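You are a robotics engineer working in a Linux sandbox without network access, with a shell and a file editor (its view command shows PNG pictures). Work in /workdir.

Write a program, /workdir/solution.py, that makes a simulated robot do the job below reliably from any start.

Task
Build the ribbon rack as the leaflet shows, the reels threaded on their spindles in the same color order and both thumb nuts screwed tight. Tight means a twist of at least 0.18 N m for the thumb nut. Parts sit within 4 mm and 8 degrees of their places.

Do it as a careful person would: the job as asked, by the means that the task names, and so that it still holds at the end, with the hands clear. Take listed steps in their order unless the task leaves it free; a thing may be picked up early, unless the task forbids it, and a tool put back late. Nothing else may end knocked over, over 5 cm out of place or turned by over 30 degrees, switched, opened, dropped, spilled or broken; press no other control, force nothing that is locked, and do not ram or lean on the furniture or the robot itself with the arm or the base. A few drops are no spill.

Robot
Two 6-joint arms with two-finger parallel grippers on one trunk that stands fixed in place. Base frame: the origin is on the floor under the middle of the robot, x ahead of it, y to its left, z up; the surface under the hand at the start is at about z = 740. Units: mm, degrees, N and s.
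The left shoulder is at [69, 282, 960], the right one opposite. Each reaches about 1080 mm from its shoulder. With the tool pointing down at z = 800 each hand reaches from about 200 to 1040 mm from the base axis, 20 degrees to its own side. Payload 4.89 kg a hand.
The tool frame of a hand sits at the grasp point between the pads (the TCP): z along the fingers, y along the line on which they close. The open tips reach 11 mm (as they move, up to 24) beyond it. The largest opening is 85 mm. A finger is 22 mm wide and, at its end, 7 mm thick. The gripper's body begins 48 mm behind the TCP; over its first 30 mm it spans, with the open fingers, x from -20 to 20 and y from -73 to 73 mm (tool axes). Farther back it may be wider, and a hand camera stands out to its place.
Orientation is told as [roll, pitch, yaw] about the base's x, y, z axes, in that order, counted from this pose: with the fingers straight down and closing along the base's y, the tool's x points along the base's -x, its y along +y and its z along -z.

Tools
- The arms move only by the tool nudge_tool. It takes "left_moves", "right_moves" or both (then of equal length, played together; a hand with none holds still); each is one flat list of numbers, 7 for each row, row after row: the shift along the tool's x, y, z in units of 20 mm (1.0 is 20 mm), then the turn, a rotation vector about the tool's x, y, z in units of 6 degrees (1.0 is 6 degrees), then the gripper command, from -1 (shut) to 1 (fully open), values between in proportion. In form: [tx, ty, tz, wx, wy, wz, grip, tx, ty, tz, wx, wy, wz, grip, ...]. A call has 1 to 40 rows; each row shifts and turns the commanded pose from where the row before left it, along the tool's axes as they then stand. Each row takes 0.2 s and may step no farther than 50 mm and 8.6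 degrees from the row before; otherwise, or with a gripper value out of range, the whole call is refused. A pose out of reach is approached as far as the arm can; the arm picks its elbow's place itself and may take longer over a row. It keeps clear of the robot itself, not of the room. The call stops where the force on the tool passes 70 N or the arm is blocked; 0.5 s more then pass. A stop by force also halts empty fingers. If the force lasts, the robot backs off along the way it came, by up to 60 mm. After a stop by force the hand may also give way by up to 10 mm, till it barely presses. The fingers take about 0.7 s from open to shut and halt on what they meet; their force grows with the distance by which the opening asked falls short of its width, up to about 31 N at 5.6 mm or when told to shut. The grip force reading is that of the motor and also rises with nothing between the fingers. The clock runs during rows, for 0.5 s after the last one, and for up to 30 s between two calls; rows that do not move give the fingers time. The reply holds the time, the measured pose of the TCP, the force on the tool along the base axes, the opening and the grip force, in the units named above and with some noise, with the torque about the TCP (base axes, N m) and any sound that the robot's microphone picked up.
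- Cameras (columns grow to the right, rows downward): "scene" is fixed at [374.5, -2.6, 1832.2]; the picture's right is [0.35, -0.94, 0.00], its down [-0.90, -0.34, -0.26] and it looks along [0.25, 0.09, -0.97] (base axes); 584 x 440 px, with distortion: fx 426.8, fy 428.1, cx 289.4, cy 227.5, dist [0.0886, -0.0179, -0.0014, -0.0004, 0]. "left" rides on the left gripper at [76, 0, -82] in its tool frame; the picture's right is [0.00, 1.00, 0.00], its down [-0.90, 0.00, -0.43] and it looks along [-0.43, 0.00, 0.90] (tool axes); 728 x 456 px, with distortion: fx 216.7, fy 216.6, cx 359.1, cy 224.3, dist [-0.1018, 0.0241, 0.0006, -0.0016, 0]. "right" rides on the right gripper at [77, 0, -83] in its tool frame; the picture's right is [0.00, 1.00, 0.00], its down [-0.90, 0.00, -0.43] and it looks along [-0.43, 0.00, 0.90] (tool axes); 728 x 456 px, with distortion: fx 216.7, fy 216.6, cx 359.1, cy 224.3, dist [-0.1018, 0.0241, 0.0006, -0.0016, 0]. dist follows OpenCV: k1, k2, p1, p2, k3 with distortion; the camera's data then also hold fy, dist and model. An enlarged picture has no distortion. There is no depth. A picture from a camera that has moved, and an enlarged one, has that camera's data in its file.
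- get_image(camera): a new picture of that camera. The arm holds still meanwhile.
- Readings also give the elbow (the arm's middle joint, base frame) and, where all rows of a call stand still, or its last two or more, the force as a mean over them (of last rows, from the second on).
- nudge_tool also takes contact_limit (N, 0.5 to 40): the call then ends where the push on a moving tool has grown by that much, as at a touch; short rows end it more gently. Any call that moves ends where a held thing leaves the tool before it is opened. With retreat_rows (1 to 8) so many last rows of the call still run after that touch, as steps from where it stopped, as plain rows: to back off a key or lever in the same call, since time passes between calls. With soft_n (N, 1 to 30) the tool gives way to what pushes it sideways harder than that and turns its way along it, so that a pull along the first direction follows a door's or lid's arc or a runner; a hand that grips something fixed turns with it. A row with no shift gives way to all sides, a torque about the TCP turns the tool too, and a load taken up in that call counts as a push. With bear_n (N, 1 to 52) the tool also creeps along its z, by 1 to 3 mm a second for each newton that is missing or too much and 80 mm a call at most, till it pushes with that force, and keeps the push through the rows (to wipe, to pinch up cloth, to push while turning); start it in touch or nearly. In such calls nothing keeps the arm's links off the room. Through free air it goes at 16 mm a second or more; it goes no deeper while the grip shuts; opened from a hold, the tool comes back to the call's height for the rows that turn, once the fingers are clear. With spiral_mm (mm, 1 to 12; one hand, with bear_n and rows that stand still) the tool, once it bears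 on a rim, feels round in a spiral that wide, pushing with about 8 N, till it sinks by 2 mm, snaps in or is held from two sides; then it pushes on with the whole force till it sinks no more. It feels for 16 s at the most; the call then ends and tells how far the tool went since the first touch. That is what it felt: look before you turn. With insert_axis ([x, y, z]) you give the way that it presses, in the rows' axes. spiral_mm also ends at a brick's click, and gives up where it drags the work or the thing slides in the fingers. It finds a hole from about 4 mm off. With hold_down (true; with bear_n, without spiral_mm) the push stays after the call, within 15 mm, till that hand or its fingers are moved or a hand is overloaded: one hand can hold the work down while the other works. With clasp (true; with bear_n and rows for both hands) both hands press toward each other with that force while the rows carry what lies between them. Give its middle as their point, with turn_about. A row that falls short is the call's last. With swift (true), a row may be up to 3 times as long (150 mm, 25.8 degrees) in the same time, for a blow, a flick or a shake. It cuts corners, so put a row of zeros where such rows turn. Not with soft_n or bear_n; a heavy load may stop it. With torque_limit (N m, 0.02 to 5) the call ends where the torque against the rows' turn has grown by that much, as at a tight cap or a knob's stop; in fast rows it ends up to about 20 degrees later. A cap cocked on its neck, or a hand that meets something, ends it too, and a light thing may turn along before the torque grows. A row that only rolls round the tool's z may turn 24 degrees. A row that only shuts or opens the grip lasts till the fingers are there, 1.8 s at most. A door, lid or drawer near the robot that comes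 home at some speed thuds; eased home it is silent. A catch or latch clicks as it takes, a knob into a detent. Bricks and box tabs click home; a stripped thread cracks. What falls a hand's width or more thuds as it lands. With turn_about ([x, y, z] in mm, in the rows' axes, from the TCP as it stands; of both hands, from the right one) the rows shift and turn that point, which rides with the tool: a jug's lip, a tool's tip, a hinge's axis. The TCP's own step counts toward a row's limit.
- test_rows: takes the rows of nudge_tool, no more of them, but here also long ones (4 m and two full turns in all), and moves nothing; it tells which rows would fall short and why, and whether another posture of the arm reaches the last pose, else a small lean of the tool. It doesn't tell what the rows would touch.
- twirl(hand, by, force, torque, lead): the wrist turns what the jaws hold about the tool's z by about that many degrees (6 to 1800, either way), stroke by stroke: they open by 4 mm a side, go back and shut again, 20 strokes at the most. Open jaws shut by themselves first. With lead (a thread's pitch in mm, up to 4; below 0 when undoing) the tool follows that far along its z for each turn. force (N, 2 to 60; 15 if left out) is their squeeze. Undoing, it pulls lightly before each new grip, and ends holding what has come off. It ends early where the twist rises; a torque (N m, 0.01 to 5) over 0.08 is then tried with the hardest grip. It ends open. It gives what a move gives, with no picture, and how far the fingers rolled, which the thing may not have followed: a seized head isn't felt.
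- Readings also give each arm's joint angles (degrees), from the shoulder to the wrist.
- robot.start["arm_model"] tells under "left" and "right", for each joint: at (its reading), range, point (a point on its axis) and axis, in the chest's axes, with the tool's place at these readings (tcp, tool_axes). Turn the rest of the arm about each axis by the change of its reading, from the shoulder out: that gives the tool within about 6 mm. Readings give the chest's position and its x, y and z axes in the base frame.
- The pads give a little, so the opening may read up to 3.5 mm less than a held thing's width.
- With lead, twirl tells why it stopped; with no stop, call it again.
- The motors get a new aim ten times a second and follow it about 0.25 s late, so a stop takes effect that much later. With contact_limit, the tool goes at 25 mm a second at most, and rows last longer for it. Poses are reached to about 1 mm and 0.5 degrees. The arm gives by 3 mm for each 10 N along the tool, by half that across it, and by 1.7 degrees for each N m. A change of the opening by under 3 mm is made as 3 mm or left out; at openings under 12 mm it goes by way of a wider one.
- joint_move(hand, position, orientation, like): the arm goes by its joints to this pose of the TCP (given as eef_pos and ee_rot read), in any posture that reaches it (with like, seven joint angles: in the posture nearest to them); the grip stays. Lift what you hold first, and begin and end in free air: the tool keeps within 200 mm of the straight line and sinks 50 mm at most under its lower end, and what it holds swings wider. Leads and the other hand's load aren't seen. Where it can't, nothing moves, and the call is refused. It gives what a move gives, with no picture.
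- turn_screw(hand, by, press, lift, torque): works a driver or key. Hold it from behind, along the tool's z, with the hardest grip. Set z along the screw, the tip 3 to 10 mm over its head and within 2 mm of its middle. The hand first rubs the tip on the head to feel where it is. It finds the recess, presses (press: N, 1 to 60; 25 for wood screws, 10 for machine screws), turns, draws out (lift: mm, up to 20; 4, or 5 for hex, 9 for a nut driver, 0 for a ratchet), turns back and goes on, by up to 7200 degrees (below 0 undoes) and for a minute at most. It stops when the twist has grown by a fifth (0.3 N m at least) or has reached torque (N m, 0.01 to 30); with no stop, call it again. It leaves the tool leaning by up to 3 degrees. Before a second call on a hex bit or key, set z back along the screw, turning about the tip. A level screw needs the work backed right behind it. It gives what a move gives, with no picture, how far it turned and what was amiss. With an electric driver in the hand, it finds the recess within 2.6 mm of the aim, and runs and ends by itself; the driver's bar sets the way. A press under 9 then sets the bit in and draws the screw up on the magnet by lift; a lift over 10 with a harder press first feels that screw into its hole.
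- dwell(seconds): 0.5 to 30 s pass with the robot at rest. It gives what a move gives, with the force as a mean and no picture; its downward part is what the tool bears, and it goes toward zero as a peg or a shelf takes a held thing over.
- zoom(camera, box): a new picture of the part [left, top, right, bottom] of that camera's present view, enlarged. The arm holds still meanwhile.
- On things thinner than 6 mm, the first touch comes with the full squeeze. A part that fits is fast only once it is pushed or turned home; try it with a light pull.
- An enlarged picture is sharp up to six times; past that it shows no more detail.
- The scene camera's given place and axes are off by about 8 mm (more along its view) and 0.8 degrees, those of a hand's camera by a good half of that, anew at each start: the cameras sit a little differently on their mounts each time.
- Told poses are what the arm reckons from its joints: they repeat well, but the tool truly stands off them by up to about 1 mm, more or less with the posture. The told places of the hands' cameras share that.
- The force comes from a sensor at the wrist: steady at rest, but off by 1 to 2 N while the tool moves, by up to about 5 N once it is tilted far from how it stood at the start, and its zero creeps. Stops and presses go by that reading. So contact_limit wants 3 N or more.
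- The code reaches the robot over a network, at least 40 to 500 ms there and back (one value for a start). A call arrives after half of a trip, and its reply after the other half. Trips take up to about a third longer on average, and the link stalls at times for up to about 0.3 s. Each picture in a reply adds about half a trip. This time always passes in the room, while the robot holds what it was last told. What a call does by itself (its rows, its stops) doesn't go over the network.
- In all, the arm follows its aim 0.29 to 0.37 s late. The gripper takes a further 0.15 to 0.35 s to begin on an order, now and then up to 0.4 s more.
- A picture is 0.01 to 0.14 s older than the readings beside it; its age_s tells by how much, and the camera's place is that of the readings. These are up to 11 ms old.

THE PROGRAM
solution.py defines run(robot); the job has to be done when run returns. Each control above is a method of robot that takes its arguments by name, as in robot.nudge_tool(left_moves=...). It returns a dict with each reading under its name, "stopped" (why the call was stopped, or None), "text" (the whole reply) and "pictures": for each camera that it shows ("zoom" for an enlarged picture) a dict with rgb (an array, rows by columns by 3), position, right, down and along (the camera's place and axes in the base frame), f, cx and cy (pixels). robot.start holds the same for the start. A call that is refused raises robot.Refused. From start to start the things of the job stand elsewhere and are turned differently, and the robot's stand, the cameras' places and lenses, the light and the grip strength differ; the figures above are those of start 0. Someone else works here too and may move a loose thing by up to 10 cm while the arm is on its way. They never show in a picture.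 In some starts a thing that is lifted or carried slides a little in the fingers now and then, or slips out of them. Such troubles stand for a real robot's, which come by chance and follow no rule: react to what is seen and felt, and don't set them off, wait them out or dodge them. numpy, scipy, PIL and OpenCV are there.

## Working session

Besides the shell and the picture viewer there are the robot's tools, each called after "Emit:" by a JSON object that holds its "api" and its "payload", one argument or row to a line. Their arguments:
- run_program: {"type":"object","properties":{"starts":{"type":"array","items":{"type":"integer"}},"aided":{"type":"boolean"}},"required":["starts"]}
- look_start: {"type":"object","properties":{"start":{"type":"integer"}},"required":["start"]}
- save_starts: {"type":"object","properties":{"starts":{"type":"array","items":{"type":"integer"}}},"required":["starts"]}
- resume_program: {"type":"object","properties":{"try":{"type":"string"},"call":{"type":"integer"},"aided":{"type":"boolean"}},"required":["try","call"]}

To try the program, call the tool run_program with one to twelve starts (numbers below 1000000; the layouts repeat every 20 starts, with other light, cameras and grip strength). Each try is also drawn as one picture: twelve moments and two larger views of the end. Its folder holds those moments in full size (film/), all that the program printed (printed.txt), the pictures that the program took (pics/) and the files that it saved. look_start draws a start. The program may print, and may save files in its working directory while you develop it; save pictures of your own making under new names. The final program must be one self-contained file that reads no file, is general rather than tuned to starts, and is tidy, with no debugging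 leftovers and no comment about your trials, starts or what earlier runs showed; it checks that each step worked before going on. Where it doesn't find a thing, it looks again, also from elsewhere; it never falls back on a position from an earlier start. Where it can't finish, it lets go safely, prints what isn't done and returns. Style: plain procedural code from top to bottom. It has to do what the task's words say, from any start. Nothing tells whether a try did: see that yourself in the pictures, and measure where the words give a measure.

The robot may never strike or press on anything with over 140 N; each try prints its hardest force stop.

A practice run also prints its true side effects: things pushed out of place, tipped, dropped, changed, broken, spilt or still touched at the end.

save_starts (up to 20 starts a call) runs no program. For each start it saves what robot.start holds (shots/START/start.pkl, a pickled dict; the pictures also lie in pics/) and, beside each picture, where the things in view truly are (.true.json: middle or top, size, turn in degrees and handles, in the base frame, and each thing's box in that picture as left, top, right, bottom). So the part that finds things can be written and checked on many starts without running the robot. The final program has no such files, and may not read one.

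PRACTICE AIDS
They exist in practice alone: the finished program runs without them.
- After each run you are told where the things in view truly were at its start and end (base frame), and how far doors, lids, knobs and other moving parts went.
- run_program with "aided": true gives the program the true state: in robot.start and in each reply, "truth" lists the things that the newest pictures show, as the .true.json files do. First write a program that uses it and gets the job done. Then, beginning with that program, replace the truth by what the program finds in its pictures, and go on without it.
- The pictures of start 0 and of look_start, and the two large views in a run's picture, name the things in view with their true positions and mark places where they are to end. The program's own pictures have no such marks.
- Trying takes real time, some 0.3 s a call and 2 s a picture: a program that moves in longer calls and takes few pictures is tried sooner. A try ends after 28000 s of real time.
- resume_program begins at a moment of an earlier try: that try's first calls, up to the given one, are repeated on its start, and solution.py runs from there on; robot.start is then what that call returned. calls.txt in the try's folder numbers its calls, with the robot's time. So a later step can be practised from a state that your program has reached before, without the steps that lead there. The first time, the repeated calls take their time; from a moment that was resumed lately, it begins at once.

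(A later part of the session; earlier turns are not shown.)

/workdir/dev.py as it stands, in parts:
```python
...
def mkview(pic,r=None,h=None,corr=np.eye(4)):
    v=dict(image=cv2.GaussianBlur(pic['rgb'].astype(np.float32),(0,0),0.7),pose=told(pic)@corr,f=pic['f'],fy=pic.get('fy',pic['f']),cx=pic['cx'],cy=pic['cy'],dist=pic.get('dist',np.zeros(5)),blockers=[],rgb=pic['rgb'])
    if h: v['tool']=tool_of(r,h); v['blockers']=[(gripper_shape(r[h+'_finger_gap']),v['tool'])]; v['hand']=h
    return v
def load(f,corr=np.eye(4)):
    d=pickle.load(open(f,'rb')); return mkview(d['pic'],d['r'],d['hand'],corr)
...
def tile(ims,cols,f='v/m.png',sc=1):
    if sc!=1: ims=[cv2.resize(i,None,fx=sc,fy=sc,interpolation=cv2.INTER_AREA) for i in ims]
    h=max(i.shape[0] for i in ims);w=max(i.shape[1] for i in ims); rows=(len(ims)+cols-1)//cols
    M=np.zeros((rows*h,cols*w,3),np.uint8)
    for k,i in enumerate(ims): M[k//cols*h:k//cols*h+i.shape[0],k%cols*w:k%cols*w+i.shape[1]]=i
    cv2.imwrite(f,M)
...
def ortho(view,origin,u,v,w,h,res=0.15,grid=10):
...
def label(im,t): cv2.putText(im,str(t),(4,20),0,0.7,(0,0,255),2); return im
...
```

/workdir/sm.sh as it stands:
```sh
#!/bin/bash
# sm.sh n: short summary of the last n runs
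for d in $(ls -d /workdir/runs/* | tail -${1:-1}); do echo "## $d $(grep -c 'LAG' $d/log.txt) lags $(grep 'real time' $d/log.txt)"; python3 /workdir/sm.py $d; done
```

```bash
cd /workdir; ./sm.sh 61 | cut -c1-700
```

```text
## /workdir/runs/048_start311 8 lags [549 1468s] real time 1759.2747008800507
0:are  | 40:side h0.44  | 65:side h0.42  | 88:spindle <<186 the reel is no longer where it was>> 193:None(reel/black@699,-395,770) h0.01  | 237:spindle <<286 the reel right hand>> h-0.47  | 385:keeper h0.28  | 413:keeper h0.06  | 441:nut h0.18 tw920 tw900 tw103T  | 478:nut h0.0 tw920 tw900 tw103T  | 515:hoop h-0.95
## /workdir/runs/048_start319 16 lags [630 1627s] real time 1949.7502708435059
0:are  | 40:side h17.5 sp16.7  | 69:side h0.21  | 98:spindle h0.68  | 240:spindle h0.9  | 376:keeper (thud) <<387 the keeper left hand>> 395:sight0.47 <<395 the right keeper is not seen in its place>> 402:None(keeper@591,44,764) 406:room-2.1 426:hand_over h-0.46  | 446:keeper 451:None(keeper@598,-120,827) h0.02  | 482:nut h0.51 tw920 tw900 tw102T  | 521:nut S*7 541:None(nut@376,-193,748) <<553 the nut right hand>> 561:None(nut@440,-239,756) h0.61 tw920 tw900 tw102T  | 599:hoop h0.54
## /workdir/runs/048_start339 10 lags [602 1685s] real time 1980.4823610782623
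0:are  | 40:side h0.54  | 66:side h0.49  | 93:spindle 183:held(spindle 0.6 TE1.1) h0.3  | 227:spindle 308:held(spindle 0.89 TE3.1) 317:held(spindle 0.86 TE3.0) h-0.67  | 367:keeper h-0.17  | 396:keeper h0.28  | 422:nut h-0.03 tw920 tw900 tw81T  | 460:nut S*7 480:None(nut@376,-195,747) S*7 501:None(nut@821,46,760) S 508:None(nut@818,366,768) 513:None(nut@816,365,782) S 529:put_down 529:lay_flat h0.5 tw920 tw900 tw105T  | 567:hoop h-0.3
## /workdir/runs/048_start342 13 lags [584 1609s] real time 1732.6379222869873
0:are  | 40:side h0.36  | 66:side h0.43  | 91:spindle h0.81  | 226:spindle <<243 the reel is no longer where it was>> 251:None(reel/orange@586,-187,770) h0.8  | 373:keeper h0.62  | 409:keeper h-0.22  | 444:nut <<453 the fingers met something on the way to the nut>> h1.51 tw920 tw900 tw150T  | 495:nut 499:None(nut@519,-257,755) 513:put_down 513:lay_flat h0.76 tw920 tw900 tw275T  | 549:hoop h0.65
## /workdir/runs/049_start400  lags 
## /workdir/runs/049_start401  lags 
## /workdir/runs/049_start402  lags 
## /workdir/runs/049_start403  lags 
## /workdir/runs/049_start404  lags 
## /workdir/runs/049_start405  lags 
## /workdir/runs/049_start406  lags 
## /workdir/runs/049_start407  lags 
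## /workdir/runs/049_start408  lags 
## /workdir/runs/049_start409  lags 
## /workdir/runs/050_start405  lags 
## /workdir/runs/051_start405 1 lags [229 532s] real time 448.1655671596527
0:are  | 43:side h0.72  | 72:side h0.62  | 95:spindle 216:held(spindle 0.63 TE1.4) 218:held(spindle 0.69 TE1.7) 220:held(spindle 0.73 TE1.4) h0.67
## /workdir/runs/052_start405  lags 
## /workdir/runs/053_start405  lags 
## /workdir/runs/054_start405  lags 
## /workdir/runs/055_start405  lags 
## /workdir/runs/056_start405 14 lags [432 931s] real time 823.5683801174164
0:are  | 43:side h0.46  | 69:side h0.75  | 98:spindle (thud) <<210 the reel right hand>> 262:held(spindle 0.72 TE1.3) h0.99  | 272:spindle h0.53
## /workdir/runs/056_start411 10 lags [399 913s] real time 693.8968780040741
0:are  | 40:side h-0.05  | 69:side h0.35  | 94:spindle h1.0  | 243:spindle h0.7
## /workdir/runs/057_start405 5 lags [265 626s] real time 575.4344706535339
0:are  | 43:side h0.5  | 69:side h0.2  | 96:spindle 183:held(spindle 0.59 TE1.3) <<233 the spindle does not go home>> <<259 the spindle does not go home>> 264:put_down
## /workdir/runs/057_start412 10 lags [261 683s] real time 584.7246351242065
0:are  | 40:side h0.53  | 67:side h0.79  | 94:spindle <<232 the spindle does not go home>> <<255 the spindle does not go home>> 260:put_down
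## /workdir/runs/058_start413 17 lags [595 1464s] real time 1699.1676428318024
0:are  | 40:side h0.6  | 69:side h16.55 sp16.4  | 99:spindle 125:held(spindle 0.55 TE1.8) <<180 the reel is no longer where it was>> 197:None(reel/pink@682,-125,769) h-1.51  | 275:spindle 303:held(spindle 0.62 TE1.2) 306:held(spindle 0.59 TE1.6) h-0.95  | 437:keeper h0.12  | 465:keeper h0.11  | 493:nut h0.37 tw920 tw900 tw83T  | 529:nut h0.22 551:held(nut 1.0 TE137.6) tw920 tw900 tw82T  | 565:hoop h-1.23
## /workdir/runs/058_start414 23 lags [610 1563s] real time 1742.0653128623962
0:are  | 40:side h0.73  | 64:side h16.52 sp14.5  | 96:spindle h-0.33  | 242:spindle h0.13  | 402:keeper h-0.04  | 432:keeper 454:held(keeper 0.88 TE2.3) 456:held(keeper 0.85 TE2.6) h1.73  | 463:nut h6.43 sp3.6 tw920 tw900 tw102T  | 505:nut <<516 the nut right hand>> (thud) <<529 the nut right hand>> 536:None(nut@544,-38,762) h2.83 sp1.4 tw920 tw900 tw102T  | 575:hoop h-0.07
## /workdir/runs/058_start415 24 lags [1001 2911s] real time 3099.5821661949158
0:are  | 40:side h0.03  | 65:side h15.54 sp15.9  | 95:spindle (thud) <<203 the reel right hand>> 252:base0.84 h1.83  | 267:spindle h0.37  | 416:keeper 435:held(keeper 0.86 TE2.3) h-0.3  | 448:keeper h1.93  | 476:nut h0.03 tw920 tw900 tw82T  | 512:nut h6.55 sp3.3 <<542 the nut right hand>> 549:sight0.48 <<549 the left nut is not on the stud>> <<572 the base cannot be made out>> 577:held(nut 0.62 TE0) <<590 the base cannot be made out>> 595:put_down 600:None(nut@562,67,762) 606:None(nut@593,-157,783) 611:None(nut@632,45,761) <<619 the fingers met something on the way to the nut>> 628:None(nut@580,-143,748) 635:None(nut@609,-98,837) S*15 676:None(nut@931,152,761) S <<686 the fingers met somethi
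## /workdir/runs/058_start416 49 lags [1001 2794s] real time 2764.5965073108673
0:are  | 40:side h17.13 sp16.6  | 70:side h16.59 sp16.2 104:base0.76  | 104:spindle 202:held(spindle 0.64 TE1.6) 218:held(spindle 0.68 TE1.8) h0.62  | 255:spindle <<299 the fingers met something on the way to the reel>> 362:held(spindle 0.7 TE1.4) 379:held(spindle 0.68 TE1.6) h-0.6  | 414:keeper h0.07  | 448:keeper h0.4  | 476:nut h0.09 tw920 tw900 tw102T  | 514:nut h0.28 <<538 the nut does not sink onto the stud>> <<554 the base cannot be made out>> 559:put_down 563:sight0.0 <<563 the left nut is not on the stud>> 569:None(nut@569,659,761) (thud) 583:put_down 583:lay_flat 587:None(nut@558,649,763) (thud) 602:put_down 602:lay_flat 606:None(nut@559,649,763) (thud) 622:put_down 622:lay_flat S 
## /workdir/runs/058_start417 10 lags [563 1430s] real time 1647.2829608917236
0:are  | 40:side h0.86  | 69:side h0.57  | 94:spindle 232:held(spindle 0.63 TE1.5) h-1.54  | 242:spindle 339:held(spindle 0.61 TE0.6) 385:held(spindle 0.58 TE0.3) 389:held(spindle 0.72 TE0.2) 391:held(spindle 0.58 TE0.5) h0.01  | 399:keeper h-0.49  | 427:keeper h0.02  | 455:nut h-0.38 tw920 tw900 tw107T  | 494:nut h0.13 tw920 tw900 tw108T  | 533:hoop h-0.07
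## /workdir/runs/058_start418 15 lags [563 1398s] real time 1686.993946313858
0:are  | 40:side h0.56  | 67:side h0.41  | 90:spindle h0.7  | 242:spindle h0.45  | 400:keeper h-0.37  | 428:keeper 432:room0.4 440:base0.84 h0.31  | 454:nut h0.88 tw920 tw900 tw104T  | 490:nut h7.03 sp4.0 tw920 tw900 tw104T  | 529:hoop 546:base0.84 549:held(hoop 0.98 TE6.0) 551:held(hoop 0.99 TE5.6) 553:held(hoop 0.99 TE6.2) h-3.4
## /workdir/runs/058_start419 12 lags [610 1683s] real time 1845.7005853652954
0:are  | 40:side h16.26 sp15.7  | 73:side h0.28  | 102:spindle 192:held(spindle 0.63 TE1.4) 201:held(spindle 0.63 TE0.6) 244:held(spindle 0.72 TE0.8) h-1.75  | 256:spindle 348:held(spindle 0.5 TE0.3) 351:held(spindle 0.64 TE0.6) 360:held(spindle 0.61 TE0.4) 380:held(spindle 0.64 TE0.4) h-0.25  | 416:keeper h0.48  | 447:keeper h0.93  | 475:nut h0.74 tw920 tw900 tw102T  | 513:nut S 530:put_down 530:lay_flat h0.37 tw920 tw900 tw103T  | 566:hoop <<577 the hoop left hand>> h-0.17
## /workdir/runs/058_start420 5 lags [553 1384s] real time 1623.3749990463257
0:are  | 40:side h0.54  | 67:side h0.54  | 92:spindle h-0.43  | 240:spindle h-0.29  | 387:keeper h-0.37  | 421:keeper h1.21  | 449:nut h0.15 tw920 tw900 tw103T  | 487:nut h0.24 tw920 tw900 tw103T  | 525:hoop h0.27
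## /workdir/runs/058_start421 11 lags [595 1660s] real time 1666.6342322826385
0:are  | 40:side h-0.01  | 66:side h-0.21  | 95:spindle <<144 the reel right hand>> h-0.37  | 260:spindle h-0.88  | 410:keeper h-0.51  | 439:keeper 443:room-0.8 h-0.94  | 467:nut h-0.23 tw920 tw900 tw105T  | 504:nut (thud) <<516 the nut left hand>> 523:None(nut@652,18,763) h0.86 tw920 tw900 tw104T  | 561:hoop h-0.93
## /workdir/runs/058_start422 13 lags [643 1692s] real time 1819.805894613266
0:are  | 40:side h0.1  | 66:side h0.24  | 91:spindle <<133 the reel is no longer where it was>> 140:None(reel/blue@571,-395,770) h1.43  | 250:spindle h1.36  | 397:keeper h0.12  | 424:keeper h-0.15  | 452:nut <<461 the fingers met something on the way to the nut>> <<472 the fingers met something on the way to the nut>> h3.64 sp3.5 tw920 tw900 tw102T  | 514:nut S*15 554:None(nut@971,366,763) S 560:None(nut@521,-247,753) 574:put_down 574:lay_flat h0.39 tw920 tw900 tw102T  | 612:hoop h1.18
## /workdir/runs/058_start423 13 lags [616 1656s] real time 1836.6465997695923
0:are  | 40:side h0.89  | 66:side h0.99  | 94:spindle h0.4  | 244:spindle (thud) <<272 the reel right hand>> 288:put_down 288:lay_flat h0.5  | 423:keeper h1.29  | 454:keeper S*4 492:hand_over 501:held(keeper 0.9 TE2.9) h1.19  | 510:nut h0.41 tw920 tw900 tw155T  | 549:nut h4.07 sp3.9 tw920 tw900 tw172T  | 588:hoop h1.55
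## /workdir/runs/058_start424 28 lags [715 1644s] real time 1854.0965507030487
0:are  | 40:side h0.48  | 68:side (thud) <<80 the side left hand>> 88:sight0.43 <<88 the left side is not seen in its place>> 96:None(side@638,-67,820) 101:None(side@598,-35,818) h0.43  | 126:spindle <<207 the reel is no longer where it was>> 225:None(reel/pink@550,-280,770) (thud) <<238 the reel right hand>> 260:None(reel/pink@513,-249,771) 289:held(spindle 0.62 TE1.8) 306:held(spindle 0.62 TE1.3) h-1.03  | 342:spindle 450:held(spindle 0.62 TE2.0) <<465 the reel right hand>> 530:held(spindle 0.63 TE0.4) 532:held(spindle 0.67 TE0.7) 536:held(spindle 0.59 TE3.0) h-1.8  | 544:keeper h1.64  | 575:keeper h0.21  | 605:nut h0.62 tw920 tw900 tw104T  | 642:nut h6.18 sp4.0 tw920 tw900 tw104T  | 681:h
## /workdir/runs/059_start239 22 lags [358 864s] real time 934.1345684528351
0:are  | 40:side 44:ex(side@625, 0.74 []) 53:held(side 0.94 TE2.6) 57:held(side 0.91 TE2.4) h0.33  | 70:side 74:ex(side@626, 0.78 []) 88:held(side 0.97 TE2.5) h17.13 sp17.6  | 100:spindle 104:ex(spindle@6 0.81 []) 104:room1.9 127:held(spindle 0.65 TE2.0) 130:held(spindle 0.6 TE2.0) 133:held(spindle 0.67 TE2.1) <<137 the reel does not go onto the spindle>> 144:held(spindle 0.64 TE2.3) <<148 the reel does not go onto the spindle>> 153:put_down 169:held(spindle 0.57 TE2.6) <<173 the reel does not go onto the spindle>> 180:held(spindle 0.66 TE2.7) 183:held(spindle 0.52 TE2.3) <<187 the reel does not go onto the spindle>> 192:put_down 210:held(spindle 0.56 TE2.4) <<214 the reel does not go onto t
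## /workdir/runs/059_start259 16 lags [709 1855s] real time 1710.1678218841553
0:are  | 40:side h0.62  | 68:side h0.89  | 91:spindle 235:held(spindle 0.65 TE0.7) h2.27  | 245:spindle <<269 the reel right hand>> h0.62  | 418:keeper h-0.34  | 447:keeper h0.79  | 481:nut h5.81 <<507 the nut does not sink onto the stud>> h5.95 <<527 the nut does not sink onto the stud>> 535:put_down 541:sight0.59 <<551 the nut left hand>> 560:sight0.65 h0.55 tw920 tw900 tw106T  | 597:nut 602:None(nut@378,-193,762) 616:put_down 616:lay_flat h4.75 <<640 the nut does not sink onto the stud>> h5.19 tw920 tw900 tw106T  | 676:hoop h-0.53
## /workdir/runs/059_start265 8 lags [580 1560s] real time 1620.9668493270874
0:are  | 43:side h0.19  | 71:side h0.26  | 94:spindle 98:room-0.7 h0.44  | 246:spindle h0.17  | 394:keeper h0.86  | 421:keeper h-0.16  | 448:nut h0.45 tw920 tw900 tw82T  | 486:nut h4.45 <<510 the nut does not sink onto the stud>> h0.64 tw920 tw900 tw105T  | 550:hoop h0.33
## /workdir/runs/059_start414 15 lags [580 1518s] real time 1488.9095051288605
0:are  | 40:side h0.33  | 64:side h0.09  | 87:spindle h0.06  | 237:spindle <<279 the reel is no longer where it was>> 286:None(reel/red@724,-318,770) h0.42  | 400:keeper h0.68  | 432:keeper h-0.53  | 461:nut h4.7 tw920 tw900 tw102T  | 499:nut h4.4 tw920 tw900 tw79T  | 536:hoop <<547 the hoop left hand>> h-0.09
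## /workdir/runs/059_start415 17 lags [629 1576s] real time 1576.1909675598145
0:are  | 40:side h16.46 sp16.3  | 66:side 79:held(side 0.47 TE0.8) h0.48  | 95:spindle h-0.38  | 244:spindle h0.12  | 399:keeper (thud) <<410 the keeper left hand>> 418:sight0.7 <<418 the right keeper is not seen in its place>> 425:None(keeper@659,155,765) 429:room1.9 448:hand_over h0.49  | 470:keeper 478:None(keeper@696,-21,827) h-0.78  | 508:nut h2.03 tw920 tw900 tw106T  | 550:nut <<562 the nut left hand>> h0.03 tw920 tw900 tw106T  | 601:hoop h-0.55
## /workdir/runs/059_start416 8 lags [624 1699s] real time 1661.7673466205597
0:are  | 40:side h15.71 sp15.4  | 66:side h16.42 sp16.3 96:base0.83  | 96:spindle 191:held(spindle 0.66 TE1.2) 207:held(spindle 0.68 TE1.2) 232:held(spindle 0.66 TE1.3) h17.96 sp19.2  | 242:spindle <<272 the reel does not go onto the spindle>> <<296 the fingers met something on the way to the reel>> 350:held(spindle 0.67 TE0.5) 359:held(spindle 0.67 TE1.9) 376:held(spindle 0.67 TE1.4) h-0.34  | 413:keeper h0.25  | 441:keeper h7.55 sp1.1 h0.25  | 476:nut h4.47 <<500 the nut does not sink onto the stud>> h5.66 tw920 tw900 tw101T  | 536:nut h4.14 <<558 the nut does not sink onto the stud>> h0.92 tw920 tw900 tw78T  | 592:hoop h-0.12
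## /workdir/runs/059_start418 22 lags [590 1496s] real time 1636.5646617412567
0:are  | 40:side 53:held(side 0.46 TE0.7) h0.32  | 67:side h0.09  | 90:spindle 116:held(spindle 0.53 TE1.2) h-0.29  | 243:spindle <<357 the reel right hand>> 373:None(reel/green@599,-95,771) h0.24  | 426:keeper h-0.21  | 456:keeper 460:room-0.0 h0.82  | 486:nut h3.1 tw920 tw900 tw104T  | 523:nut h2.52 tw920 tw900 tw104T  | 560:hoop h0.25
## /workdir/runs/059_start424 5 lags [617 1465s] real time 1453.8672654628754
0:are  | 40:side h17.65 sp17.0  | 67:side h0.21  | 93:spindle 183:held(spindle 0.48 TE2.2) 195:held(spindle 0.64 TE2.0) 212:held(spindle 0.62 TE1.7) h-1.18  | 248:spindle (thud) <<300 the reel right hand>> 353:held(spindle 0.58 TE1.9) 362:held(spindle 0.63 TE1.9) 410:held(spindle 0.7 TE0.6) h0.4  | 418:keeper h0.68  | 451:keeper h-0.27  | 479:nut h5.54 tw920 tw900 tw80T  | 519:nut h4.15 <<544 the nut does not sink onto the stud>> h1.06 tw920 tw900 tw104T  | 582:hoop 603:held(hoop 0.89 TE3.6) 605:held(hoop 0.9 TE2.8) 607:held(hoop 0.96 TE3.1) 609:held(hoop 0.98 TE3.8) h-3.33
## /workdir/runs/059_start425 22 lags [617 1764s] real time 1590.0048773288727
0:are  | 40:side h0.74  | 70:side h16.86 sp16.0  | 98:spindle <<180 the reel is no longer where it was>> 197:None(reel/pink@724,-190,770) h-0.42  | 274:spindle h-0.18  | 422:keeper h0.48  | 453:keeper h0.24  | 484:nut h4.17 <<507 the nut does not sink onto the stud>> h1.04 tw920 tw900 tw106T  | 542:nut h4.22 tw920 tw900 tw106T  | 583:hoop h-0.41
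## /workdir/runs/059_start426 15 lags [632 1702s] real time 1639.3008658885956
0:are  | 40:side h0.41  | 69:side h0.48  | 94:spindle 230:held(spindle 0.73 TE1.9) h0.67  | 242:spindle h1.05  | 400:keeper h19.44 sp18.0  | 431:keeper <<442 the keeper left hand>> <<450 the left keeper is not seen in its place>> h0.11  | 484:nut h3.62 <<506 the nut does not sink onto the stud>> h0.75 tw920 tw900 tw106T  | 542:nut h4.36 <<567 the nut does not sink onto the stud>> h5.89 tw920 tw900 tw106T  | 601:hoop h0.32
## /workdir/runs/059_start427 12 lags [650 1724s] real time 1653.3492665290833
0:are  | 40:side h0.35  | 66:side <<76 the side left hand>> h0.24  | 104:spindle h0.24  | 252:spindle <<336 the reel right hand>> h0.14  | 425:keeper h0.11  | 452:keeper h-0.22  | 480:nut h4.32 <<504 the nut does not sink onto the stud>> h7.59 <<525 the nut does not sink onto the stud>> 531:put_down 537:sight0.42 h5.02 tw920 tw900 tw85T  | 576:nut h3.92 tw920 tw900 tw85T  | 618:hoop 622:room-0.3 h0.5
## /workdir/runs/059_start428 3 lags [186 484s] real time 730.6909601688385
0:are  | 40:side <<51 the side left hand>> 59:sight0.25 <<59 the right side is not seen in its place>> 66:None(side@776,151,820) 72:None(side@746,-64,819) 77:ex(side@776, 0.78 []) <<81 the fingers met something on the way to the side>> 88:ex(side@776, 0.79 []) <<92 the fingers met something on the way to the side>> 99:ex(side@776, 0.77 []) 99:room-4 <<103 the fingers met something on the way to the side>> 110:ex(side@776, 0.8 []) 110:room-10 <<114 the fingers met something on the way to the side>> 121:ex(side@776, 0.8 []) 121:room-16 <<128 the fingers missed the side>> 135:ex(side@776, 0.74 []) 135:room-7 <<141 the fingers missed the side>> 150:ex(side@776, 0.73 []) 150:room-7 <<156 the fing
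## /workdir/runs/060_start428 0 lags [203 570s] real time 322.33810091018677
51:side 56:None(side@776,151,760) 61:None(side@776,155,820) 65:ex(side@776, 0.78 []) <<69 the fingers met something on the way to the side>> 76:ex(side@776, 0.77 []) <<80 the fingers met something on the way to the side>> 87:ex(side@776, 0.8 []) 87:room-4 98:put_down <<98 the side was hemmed in>> h1.2  | 126:side S*16 185:hand_over h-0.54
## /workdir/runs/061_start239 23 lags [623 1832s] real time 1497.5029003620148
0:are  | 40:side 44:ex(side@625, 0.8 []) h16.02 sp16.0  | 71:side 75:ex(side@626, 0.79 []) 87:held(side 0.96 TE2.5) 89:held(side 0.97 TE2.3) h17.23 sp16.7  | 97:spindle 101:ex(spindle@6 0.81 []) 127:held(spindle 0.55 TE0.7) h-1.04  | 258:spindle 294:held(spindle 0.41 TE0.9) h-0.47  | 416:keeper h-0.33  | 445:keeper 466:held(keeper 0.91 TE2.8) h18.61 sp11.9 471:held(keeper 0.88 TE2.3) 473:held(keeper 0.85 TE2.3) h6.66 sp6.7  | 485:nut h3.11 tw920 tw900 tw106T  | 526:nut 531:None(nut@382,-191,757) 545:put_down 545:lay_flat h0.11 tw920 tw900 tw105T  | 585:hoop h16.44 sp16.4
## /workdir/runs/061_start413 20 lags [580 1448s] real time 1412.1302256584167
0:are  | 40:side h0.67  | 69:side h0.19  | 98:spindle h-0.48  | 253:spindle 377:held(spindle 0.62 TE0.6) 393:held(spindle 0.66 TE0.4) h-1.57  | 403:keeper h-0.19  | 433:keeper h-0.46  | 467:nut h-0.16 tw920 tw900 tw106T  | 506:nut h-0.66 tw920 tw900 tw83T  | 543:hoop h16.25 sp17.9
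## /workdir/runs/061_start429 12 lags [564 1412s] real time 1359.425231218338
0:are  | 40:side h0.29  | 65:side h0.44  | 90:spindle h-0.83  | 240:spindle h-0.27  | 391:keeper h0.16  | 423:keeper h-0.11  | 453:nut h0.3 tw920 tw900 tw105T  | 492:nut h0.2 tw920 tw900 tw87T  | 533:hoop h0.37
## /workdir/runs/061_start430 13 lags [571 1520s] real time 1354.3241550922394
0:are  | 40:side h0.81  | 65:side h0.39  | 90:spindle h-1.35  | 240:spindle h-0.83  | 389:keeper h-0.43  | 417:keeper h-0.9  | 449:nut h0.2 tw920 tw900 tw102T  | 495:nut h-0.15 tw920 tw900 tw123T  | 534:hoop h0.3
## /workdir/runs/061_start431 8 lags [567 1530s] real time 1393.8952724933624
0:are  | 40:side h0.13  | 69:side h16.69 sp16.1  | 95:spindle h0.02  | 248:spindle h-0.0  | 401:keeper h-0.35  | 429:keeper h-0.13  | 457:nut h0.33 tw920 tw900 tw130T  | 499:nut h0.07 tw920 tw900 tw125T  | 537:hoop h-0.31
## /workdir/runs/061_start432 13 lags [572 1447s] real time 1469.9694764614105
0:are  | 40:side <<54 the side left hand>> LANDED  | 62:side 67:None(side@698,-18,820) h0.13  | 93:spindle <<137 the reel is no longer where it was>> 144:None(reel/blue@511,-216,770) h0.58  | 259:spindle h0.1  | 410:keeper h-0.24  | 438:keeper 442:room-0.5 h-0.13  | 468:nut h0.16 tw920 tw900 tw103T  | 505:nut h0.08 tw920 tw900 tw103T  | 544:hoop h0.72
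## /workdir/runs/061_start433 13 lags [628 1788s] real time 1535.531002998352
0:are  | 40:side h15.77 sp15.2  | 68:side h16.6 sp16.1  | 96:spindle (thud) <<154 the reel right hand>> 171:put_down 171:lay_flat <<212 the reel is no longer where it was>> 229:None(reel/pink@682,-126,770) 285:held(spindle 0.58 TE1.0) 288:held(spindle 0.7 TE1.8) 297:base0.79 h0.65  | 308:spindle 334:held(spindle 0.99 TE2.3) h-0.82  | 462:keeper h-0.9  | 490:keeper h0.16  | 518:nut h0.53 tw920 tw900 tw123T  | 561:nut h0.2 tw920 tw900 tw128T  | 598:hoop h-0.03
## /workdir/runs/061_start434 17 lags [622 1655s] real time 1453.8705432415009
0:are  | 40:side h0.06  | 66:side h0.56  | 95:spindle <<206 the reel right hand>> <<226 the reel is no longer where it was>> 233:held(spindle 0.94 TE2.3) 245:None(reel/black@609,-400,770) h0.21  | 297:spindle 332:held(spindle 0.99 TE2.3) 348:held(spindle 0.98 TE2.3) 357:held(spindle 0.99 TE2.3) 439:held(spindle 0.71 TE0.9) h0.22  | 447:keeper h-0.68  | 481:keeper h1.44  | 510:nut h-0.03 tw920 tw900 tw126T  | 550:nut h-0.54 tw920 tw900 tw153T  | 591:hoop h0.19
## /workdir/runs/061_start435 13 lags [562 1446s] real time 1314.1030213832855
0:are  | 40:side h0.33  | 65:side h0.26  | 88:spindle 226:held(spindle 0.64 TE0.9) h-1.21  | 234:spindle h-0.64  | 388:keeper h-0.07  | 414:keeper h-0.52  | 446:nut h0.38 tw920 tw900 tw106T  | 488:nut h0.89 tw920 tw900 tw106T  | 528:hoop h-0.4
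## /workdir/runs/061_start436 11 lags [584 1529s] real time 1456.3267712593079
0:are  | 40:side h0.98  | 65:side h0.97  | 94:spindle h-1.57  | 240:spindle <<257 the reel is no longer where it was>> 264:None(reel/orange@471,-191,770) <<302 the fingers met something on the way to the reel>> 408:held(spindle 0.68 TE0.8) 410:held(spindle 0.66 TE0.5) h-0.17  | 418:keeper h1.57  | 450:keeper h0.02  | 478:nut h0.49 tw920 tw900 tw82T  | 519:nut h-0.84 tw920 tw900 tw82T  | 556:hoop h-0.57
## /workdir/runs/061_start437 13 lags [574 1482s] real time 1367.3908286094666
0:are  | 40:side h0.63  | 69:side h0.65  | 94:spindle h-1.13  | 244:spindle <<264 the reel is no longer where it was>> 271:None(reel/orange@546,97,771) h0.51  | 406:keeper h-0.52  | 436:keeper h-0.79  | 464:nut h0.29 tw920 tw900 tw80T  | 504:nut h0.46 tw920 tw900 tw104T  | 542:hoop h0.02
## /workdir/runs/061_start438 12 lags [568 1514s] real time 1425.391053199768
0:are  | 40:side h17.16 sp16.1  | 66:side h-0.35  | 93:spindle h-0.4  | 244:spindle h0.15  | 400:keeper h-0.94  | 432:keeper 436:room0.1 h-0.47  | 464:nut h0.01 tw920 tw900 tw174T  | 503:nut h-0.18 tw920 tw900 tw131T  | 540:hoop h0.45grep: /workdir/runs/049_start400/log.txt: No such file or directory
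grep: /workdir/runs/049_start400/log.txt: No such file or directory
Traceback (most recent call last):
  File "/workdir/sm.py", line 2, in <module>
    L=open(sys.argv[1]+'/log.txt').read().split('\n'); out=[]
      ~~~~^^^^^^^^^^^^^^^^^^^^^^^^
FileNotFoundError: [Errno 2] No such file or directory: '/workdir/runs/049_start400/log.txt'
grep: /workdir/runs/049_start401/log.txt: No such file or directory
grep: /workdir/runs/049_start401/log.txt: No such file or directory
Traceback (most recent call last):
  File "/workdir/sm.py", line 2, in <module>
    L=open(sys.argv[1]+'/log.txt').read().split('\n'); out=[]
      ~~~~^^^^^^^^^^^^^^^^^^^^^^^^
FileNotFoundError: [Errno 2] No such file or directory: '/workdir/runs/049_start401/log.txt'
grep: /workdir/runs/049_start402/log.txt: No such file or directory
grep: /workdir/runs/049_start402/log.txt: No such file or directory
Traceback (most recent call last):
  File "/workdir/sm.py", line 2, in <module>
    L=open(sys.argv[1]+'/log.txt').read().split('\n'); out=[]
      ~~~~^^^^^^^^^^^^^^^^^^^^^^^^
FileNotFoundError: [Errno 2] No such file or directory: '/workdir/runs/049_start402/log.txt'
grep: /workdir/runs/049_start403/log.txt: No such file or directory
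grep: /workdir/runs/049_start403/log.txt: No such file or directory
Traceback (most recent call last):
  File "/workdir/sm.py", line 2, in <module>
    L=open(sys.argv[1]+'/log.txt').read().split('\n'); out=[]
      ~~~~^^^^^^^^^^^^^^^^^^^^^^^^
FileNotFoundError: [Errno 2] No such file or directory: '/workdir/runs/049_start403/log.txt'
grep: /workdir/runs/049_start404/log.txt: No such file or directory
grep: /workdir/runs/049_start404/log.txt: No such file or directory
Traceback (most recent call last):
  File "/workdir/sm.py", line 2, in <module>
    L=open(sys.argv[1]+'/log.txt').read().split('\n'); out=[]
      ~~~~^^^^^^^^^^^^^^^^^^^^^^^^
FileNotFoundError: [Errno 2] No such file or directory: '/workdir/runs/049_start404/log.txt'
grep: /workdir/runs/049_start405/log.txt: No such file or directory
grep: /workdir/runs/049_start405/log.txt: No such file or directory
Traceback (most recent call last):
  File "/workdir/sm.py", line 2, in <module>
    L=open(sys.argv[1]+'/log.txt').read().split('\n'); out=[]
      ~~~~^^^^^^^^^^^^^^^^^^^^^^^^
FileNotFoundError: [Errno 2] No such file or directory: '/workdir/runs/049_start405/log.txt'
grep: /workdir/runs/049_start406/log.txt: No such file or directory
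grep: /workdir/runs/049_start406/log.txt: No such file or directory
Traceback (most recent call last):
  File "/workdir/sm.py", line 2, in <module>
    L=open(sys.argv[1]+'/log.txt').read().split('\n'); out=[]
      ~~~~^^^^^^^^^^^^^^^^^^^^^^^^
FileNotFoundError: [Errno 2] No such file or directory: '/workdir/runs/049_start406/log.txt'
grep: /workdir/runs/049_start407/log.txt: No such file or directory
grep: /workdir/runs/049_start407/log.txt: No such file or directory
Traceback (most recent call last):
  File "/workdir/sm.py", line 2, in <module>
    L=open(sys.argv[1]+'/log.txt').read().split('\n'); out=[]
      ~~~~^^^^^^^^^^^^^^^^^^^^^^^^
FileNotFoundError: [Errno 2] No such file or directory: '/workdir/runs/049_start407/log.txt'
grep: /workdir/runs/049_start408/log.txt: No such file or directory
grep: /workdir/runs/049_start408/log.txt: No such file or directory
Traceback (most recent call last):
  File "/workdir/sm.py", line 2, in <module>
    L=open(sys.argv[1]+'/log.txt').read().split('\n'); out=[]
      ~~~~^^^^^^^^^^^^^^^^^^^^^^^^
FileNotFoundError: [Errno 2] No such file or directory: '/workdir/runs/049_start408/log.txt'
grep: /workdir/runs/049_start409/log.txt: No such file or directory
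grep: /workdir/runs/049_start409/log.txt: No such file or directory
Traceback (most recent call last):
  File "/workdir/sm.py", line 2, in <module>
    L=open(sys.argv[1]+'/log.txt').read().split('\n'); out=[]
      ~~~~^^^^^^^^^^^^^^^^^^^^^^^^
FileNotFoundError: [Errno 2] No such file or directory: '/workdir/runs/049_start409/log.txt'
grep: /workdir/runs/050_start405/log.txt: No such file or directory
grep: /workdir/runs/050_start405/log.txt: No such file or directory
Traceback (most recent call last):
  File "/workdir/sm.py", line 2, in <module>
    L=open(sys.argv[1]+'/log.txt').read().split('\n'); out=[]
      ~~~~^^^^^^^^^^^^^^^^^^^^^^^^
FileNotFoundError: [Errno 2] No such file or directory: '/workdir/runs/050_start405/log.txt'
grep: /workdir/runs/052_start405/log.txt: No such file or directory
grep: /workdir/runs/052_start405/log.txt: No such file or directory
Traceback (most recent call last):
  File "/workdir/sm.py", line 2, in <module>
    L=open(sys.argv[1]+'/log.txt').read().split('\n'); out=[]
      ~~~~^^^^^^^^^^^^^^^^^^^^^^^^
FileNotFoundError: [Errno 2] No such file or directory: '/workdir/runs/052_start405/log.txt'
grep: /workdir/runs/053_start405/log.txt: No such file or directory
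grep: /workdir/runs/053_start405/log.txt: No such file or directory
Traceback (most recent call last):
  File "/workdir/sm.py", line 2, in <module>
    L=open(sys.argv[1]+'/log.txt').read().split('\n'); out=[]
      ~~~~^^^^^^^^^^^^^^^^^^^^^^^^
FileNotFoundError: [Errno 2] No such file or directory: '/workdir/runs/053_start405/log.txt'
grep: /workdir/runs/054_start405/log.txt: No such file or directory
grep: /workdir/runs/054_start405/log.txt: No such file or directory
Traceback (most recent call last):
  File "/workdir/sm.py", line 2, in <module>
    L=open(sys.argv[1]+'/log.txt').read().split('\n'); out=[]
      ~~~~^^^^^^^^^^^^^^^^^^^^^^^^
FileNotFoundError: [Errno 2] No such file or directory: '/workdir/runs/054_start405/log.txt'
grep: /workdir/runs/055_start405/log.txt: No such file or directory
grep: /workdir/runs/055_start405/log.txt: No such file or directory
Traceback (most recent call last):
  File "/workdir/sm.py", line 2, in <module>
    L=open(sys.argv[1]+'/log.txt').read().split('\n'); out=[]
      ~~~~^^^^^^^^^^^^^^^^^^^^^^^^
FileNotFoundError: [Errno 2] No such file or directory: '/workdir/runs/055_start405/log.txt'
```

View /workdir/runs/061_start239/film.png

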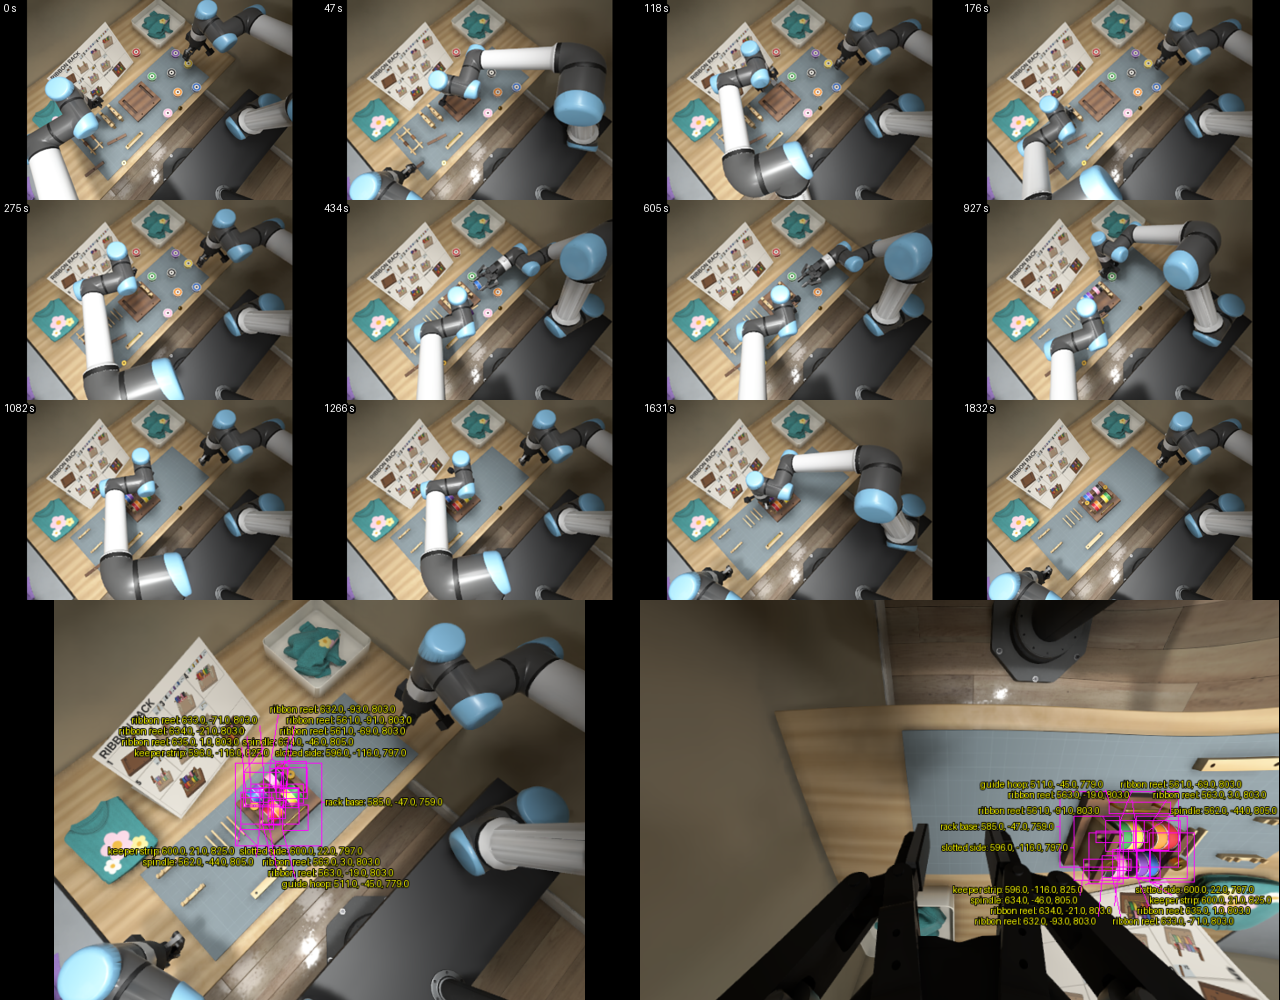

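```bash
cd /workdir; cp -r src src_final2; cat src/[0-8]*.py src/90_run.py > solution.py; cp solution.py final2.py; python3 -m py_compile solution.py; awk 'length>120' solution.py | wc -l; wc -l solution.py; python3 -m pyflakes solution.py 2>&1 | head; grep -n "open(\|pickle\|truth\|print(" solution.py; python3 - <<'E'
import re,ast
s=open('/workdir/solution.py').read(); t=ast.parse(s)
names=[n.name for n in t.body if isinstance(n,(ast.FunctionDef,ast.ClassDef))]+[x.id for n in t.body if isinstance(n,ast.Assign) for tt in n.targets for x in ast.walk(tt) if isinstance(x,ast.Name)]
print([n for n in names if len(re.findall(r'\b'+n+r'\b',s))<2])
E
```

```text
0
1910 solution.py
python3.13: No module named pyflakes
1905:            print(f"Stopped, as {setback}. Not done: {', '.join(name for name, *_ in steps[done:])}.")
1909:        print("The ribbon rack is built.")
['run']
```

```bash
cd /workdir && ls shots | tr '\n' ' '; ls shots/0 shots/0/pics; cat sheet.py | head -30; ls v | head -50
```

```text
0 1 10 11 12 13 14 15 16 17 18 19 2 20 200 201 202 203 204 205 206 207 208 209 21 210 211 212 213 214 215 216 217 218 219 22 23 24 25 26 27 28 29 3 30 31 32 33 34 35 36 37 38 39 4 5 6 7 8 9 shots/0:
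pics
start.pkl

shots/0/pics:
000_left.json
000_left.png
000_left.true.json
000_right.json
000_right.png
000_right.true.json
000_scene.json
000_scene.png
000_scene.true.json
import pickle,cv2,numpy as np
for cam in ['scene','left','right']:
  for part in range(4):
    ims=[]
    for s in range(part*6,min(20,part*6+6)):
        d=pickle.load(open(f'shots/{s}/start.pkl','rb'))
        im=d['pictures'][cam]['rgb'][:,:,::-1].copy()
        cv2.putText(im,str(s),(5,25),0,0.8,(0,0,255),2)
        ims.append(im)
    while len(ims)<6: ims.append(ims[0]*0)
    cv2.imwrite(f'v/{cam}{part}.png',np.vstack([np.hstack(ims[:3]),np.hstack(ims[3:])]))
for s in range(20):
    d=pickle.load(open(f'shots/{s}/start.pkl','rb'))
    p=d['pictures']
    print(s,d['left_eef_pos'],d['right_eef_pos'],d['chest position'],p['scene']['position'],p['scene']['rgb'].shape,p['scene']['f'],p['left']['rgb'].shape,p['left']['f'],p['left']['dist'],p['left']['model'], p['left']['position']-d['left_eef_pos'],p['left']['along'])
cols.pkl
left0.png
left1.png
left2.png
left3.png
m.png
right0.png
right1.png
right2.png
right3.png
scene0.png
scene1.png
scene2.png
scene3.png
src_bak1
x1.py
```

```bash
cd /workdir && cat > t70.py <<'E'
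from dev import *
ims=[]
for s in range(20):
    d=pickle.load(open(f'shots/{s}/start.pkl','rb'))
    T=__import__('json').load(open(f'shots/{s}/pics/000_scene.true.json'))
    T=T['things'] if isinstance(T,dict) else T
    b=[x for x in T if x['name']=='rack base']
    best=None
    for h in ('left','right','scene'):
        p=d['pictures'][h]; v=mkview(p)
        if not b: continue
        c=np.array(b[0]['centre'])+(290,40,-18)
        im=ortho(v,c,(0,-1,0),(-1,0,0),480,340,res=1.3,grid=1000)
        if h=='scene': ims.append(label(im,s))
tile(ims,5)
E
python3 t70.py
```

```text
(no output)
```

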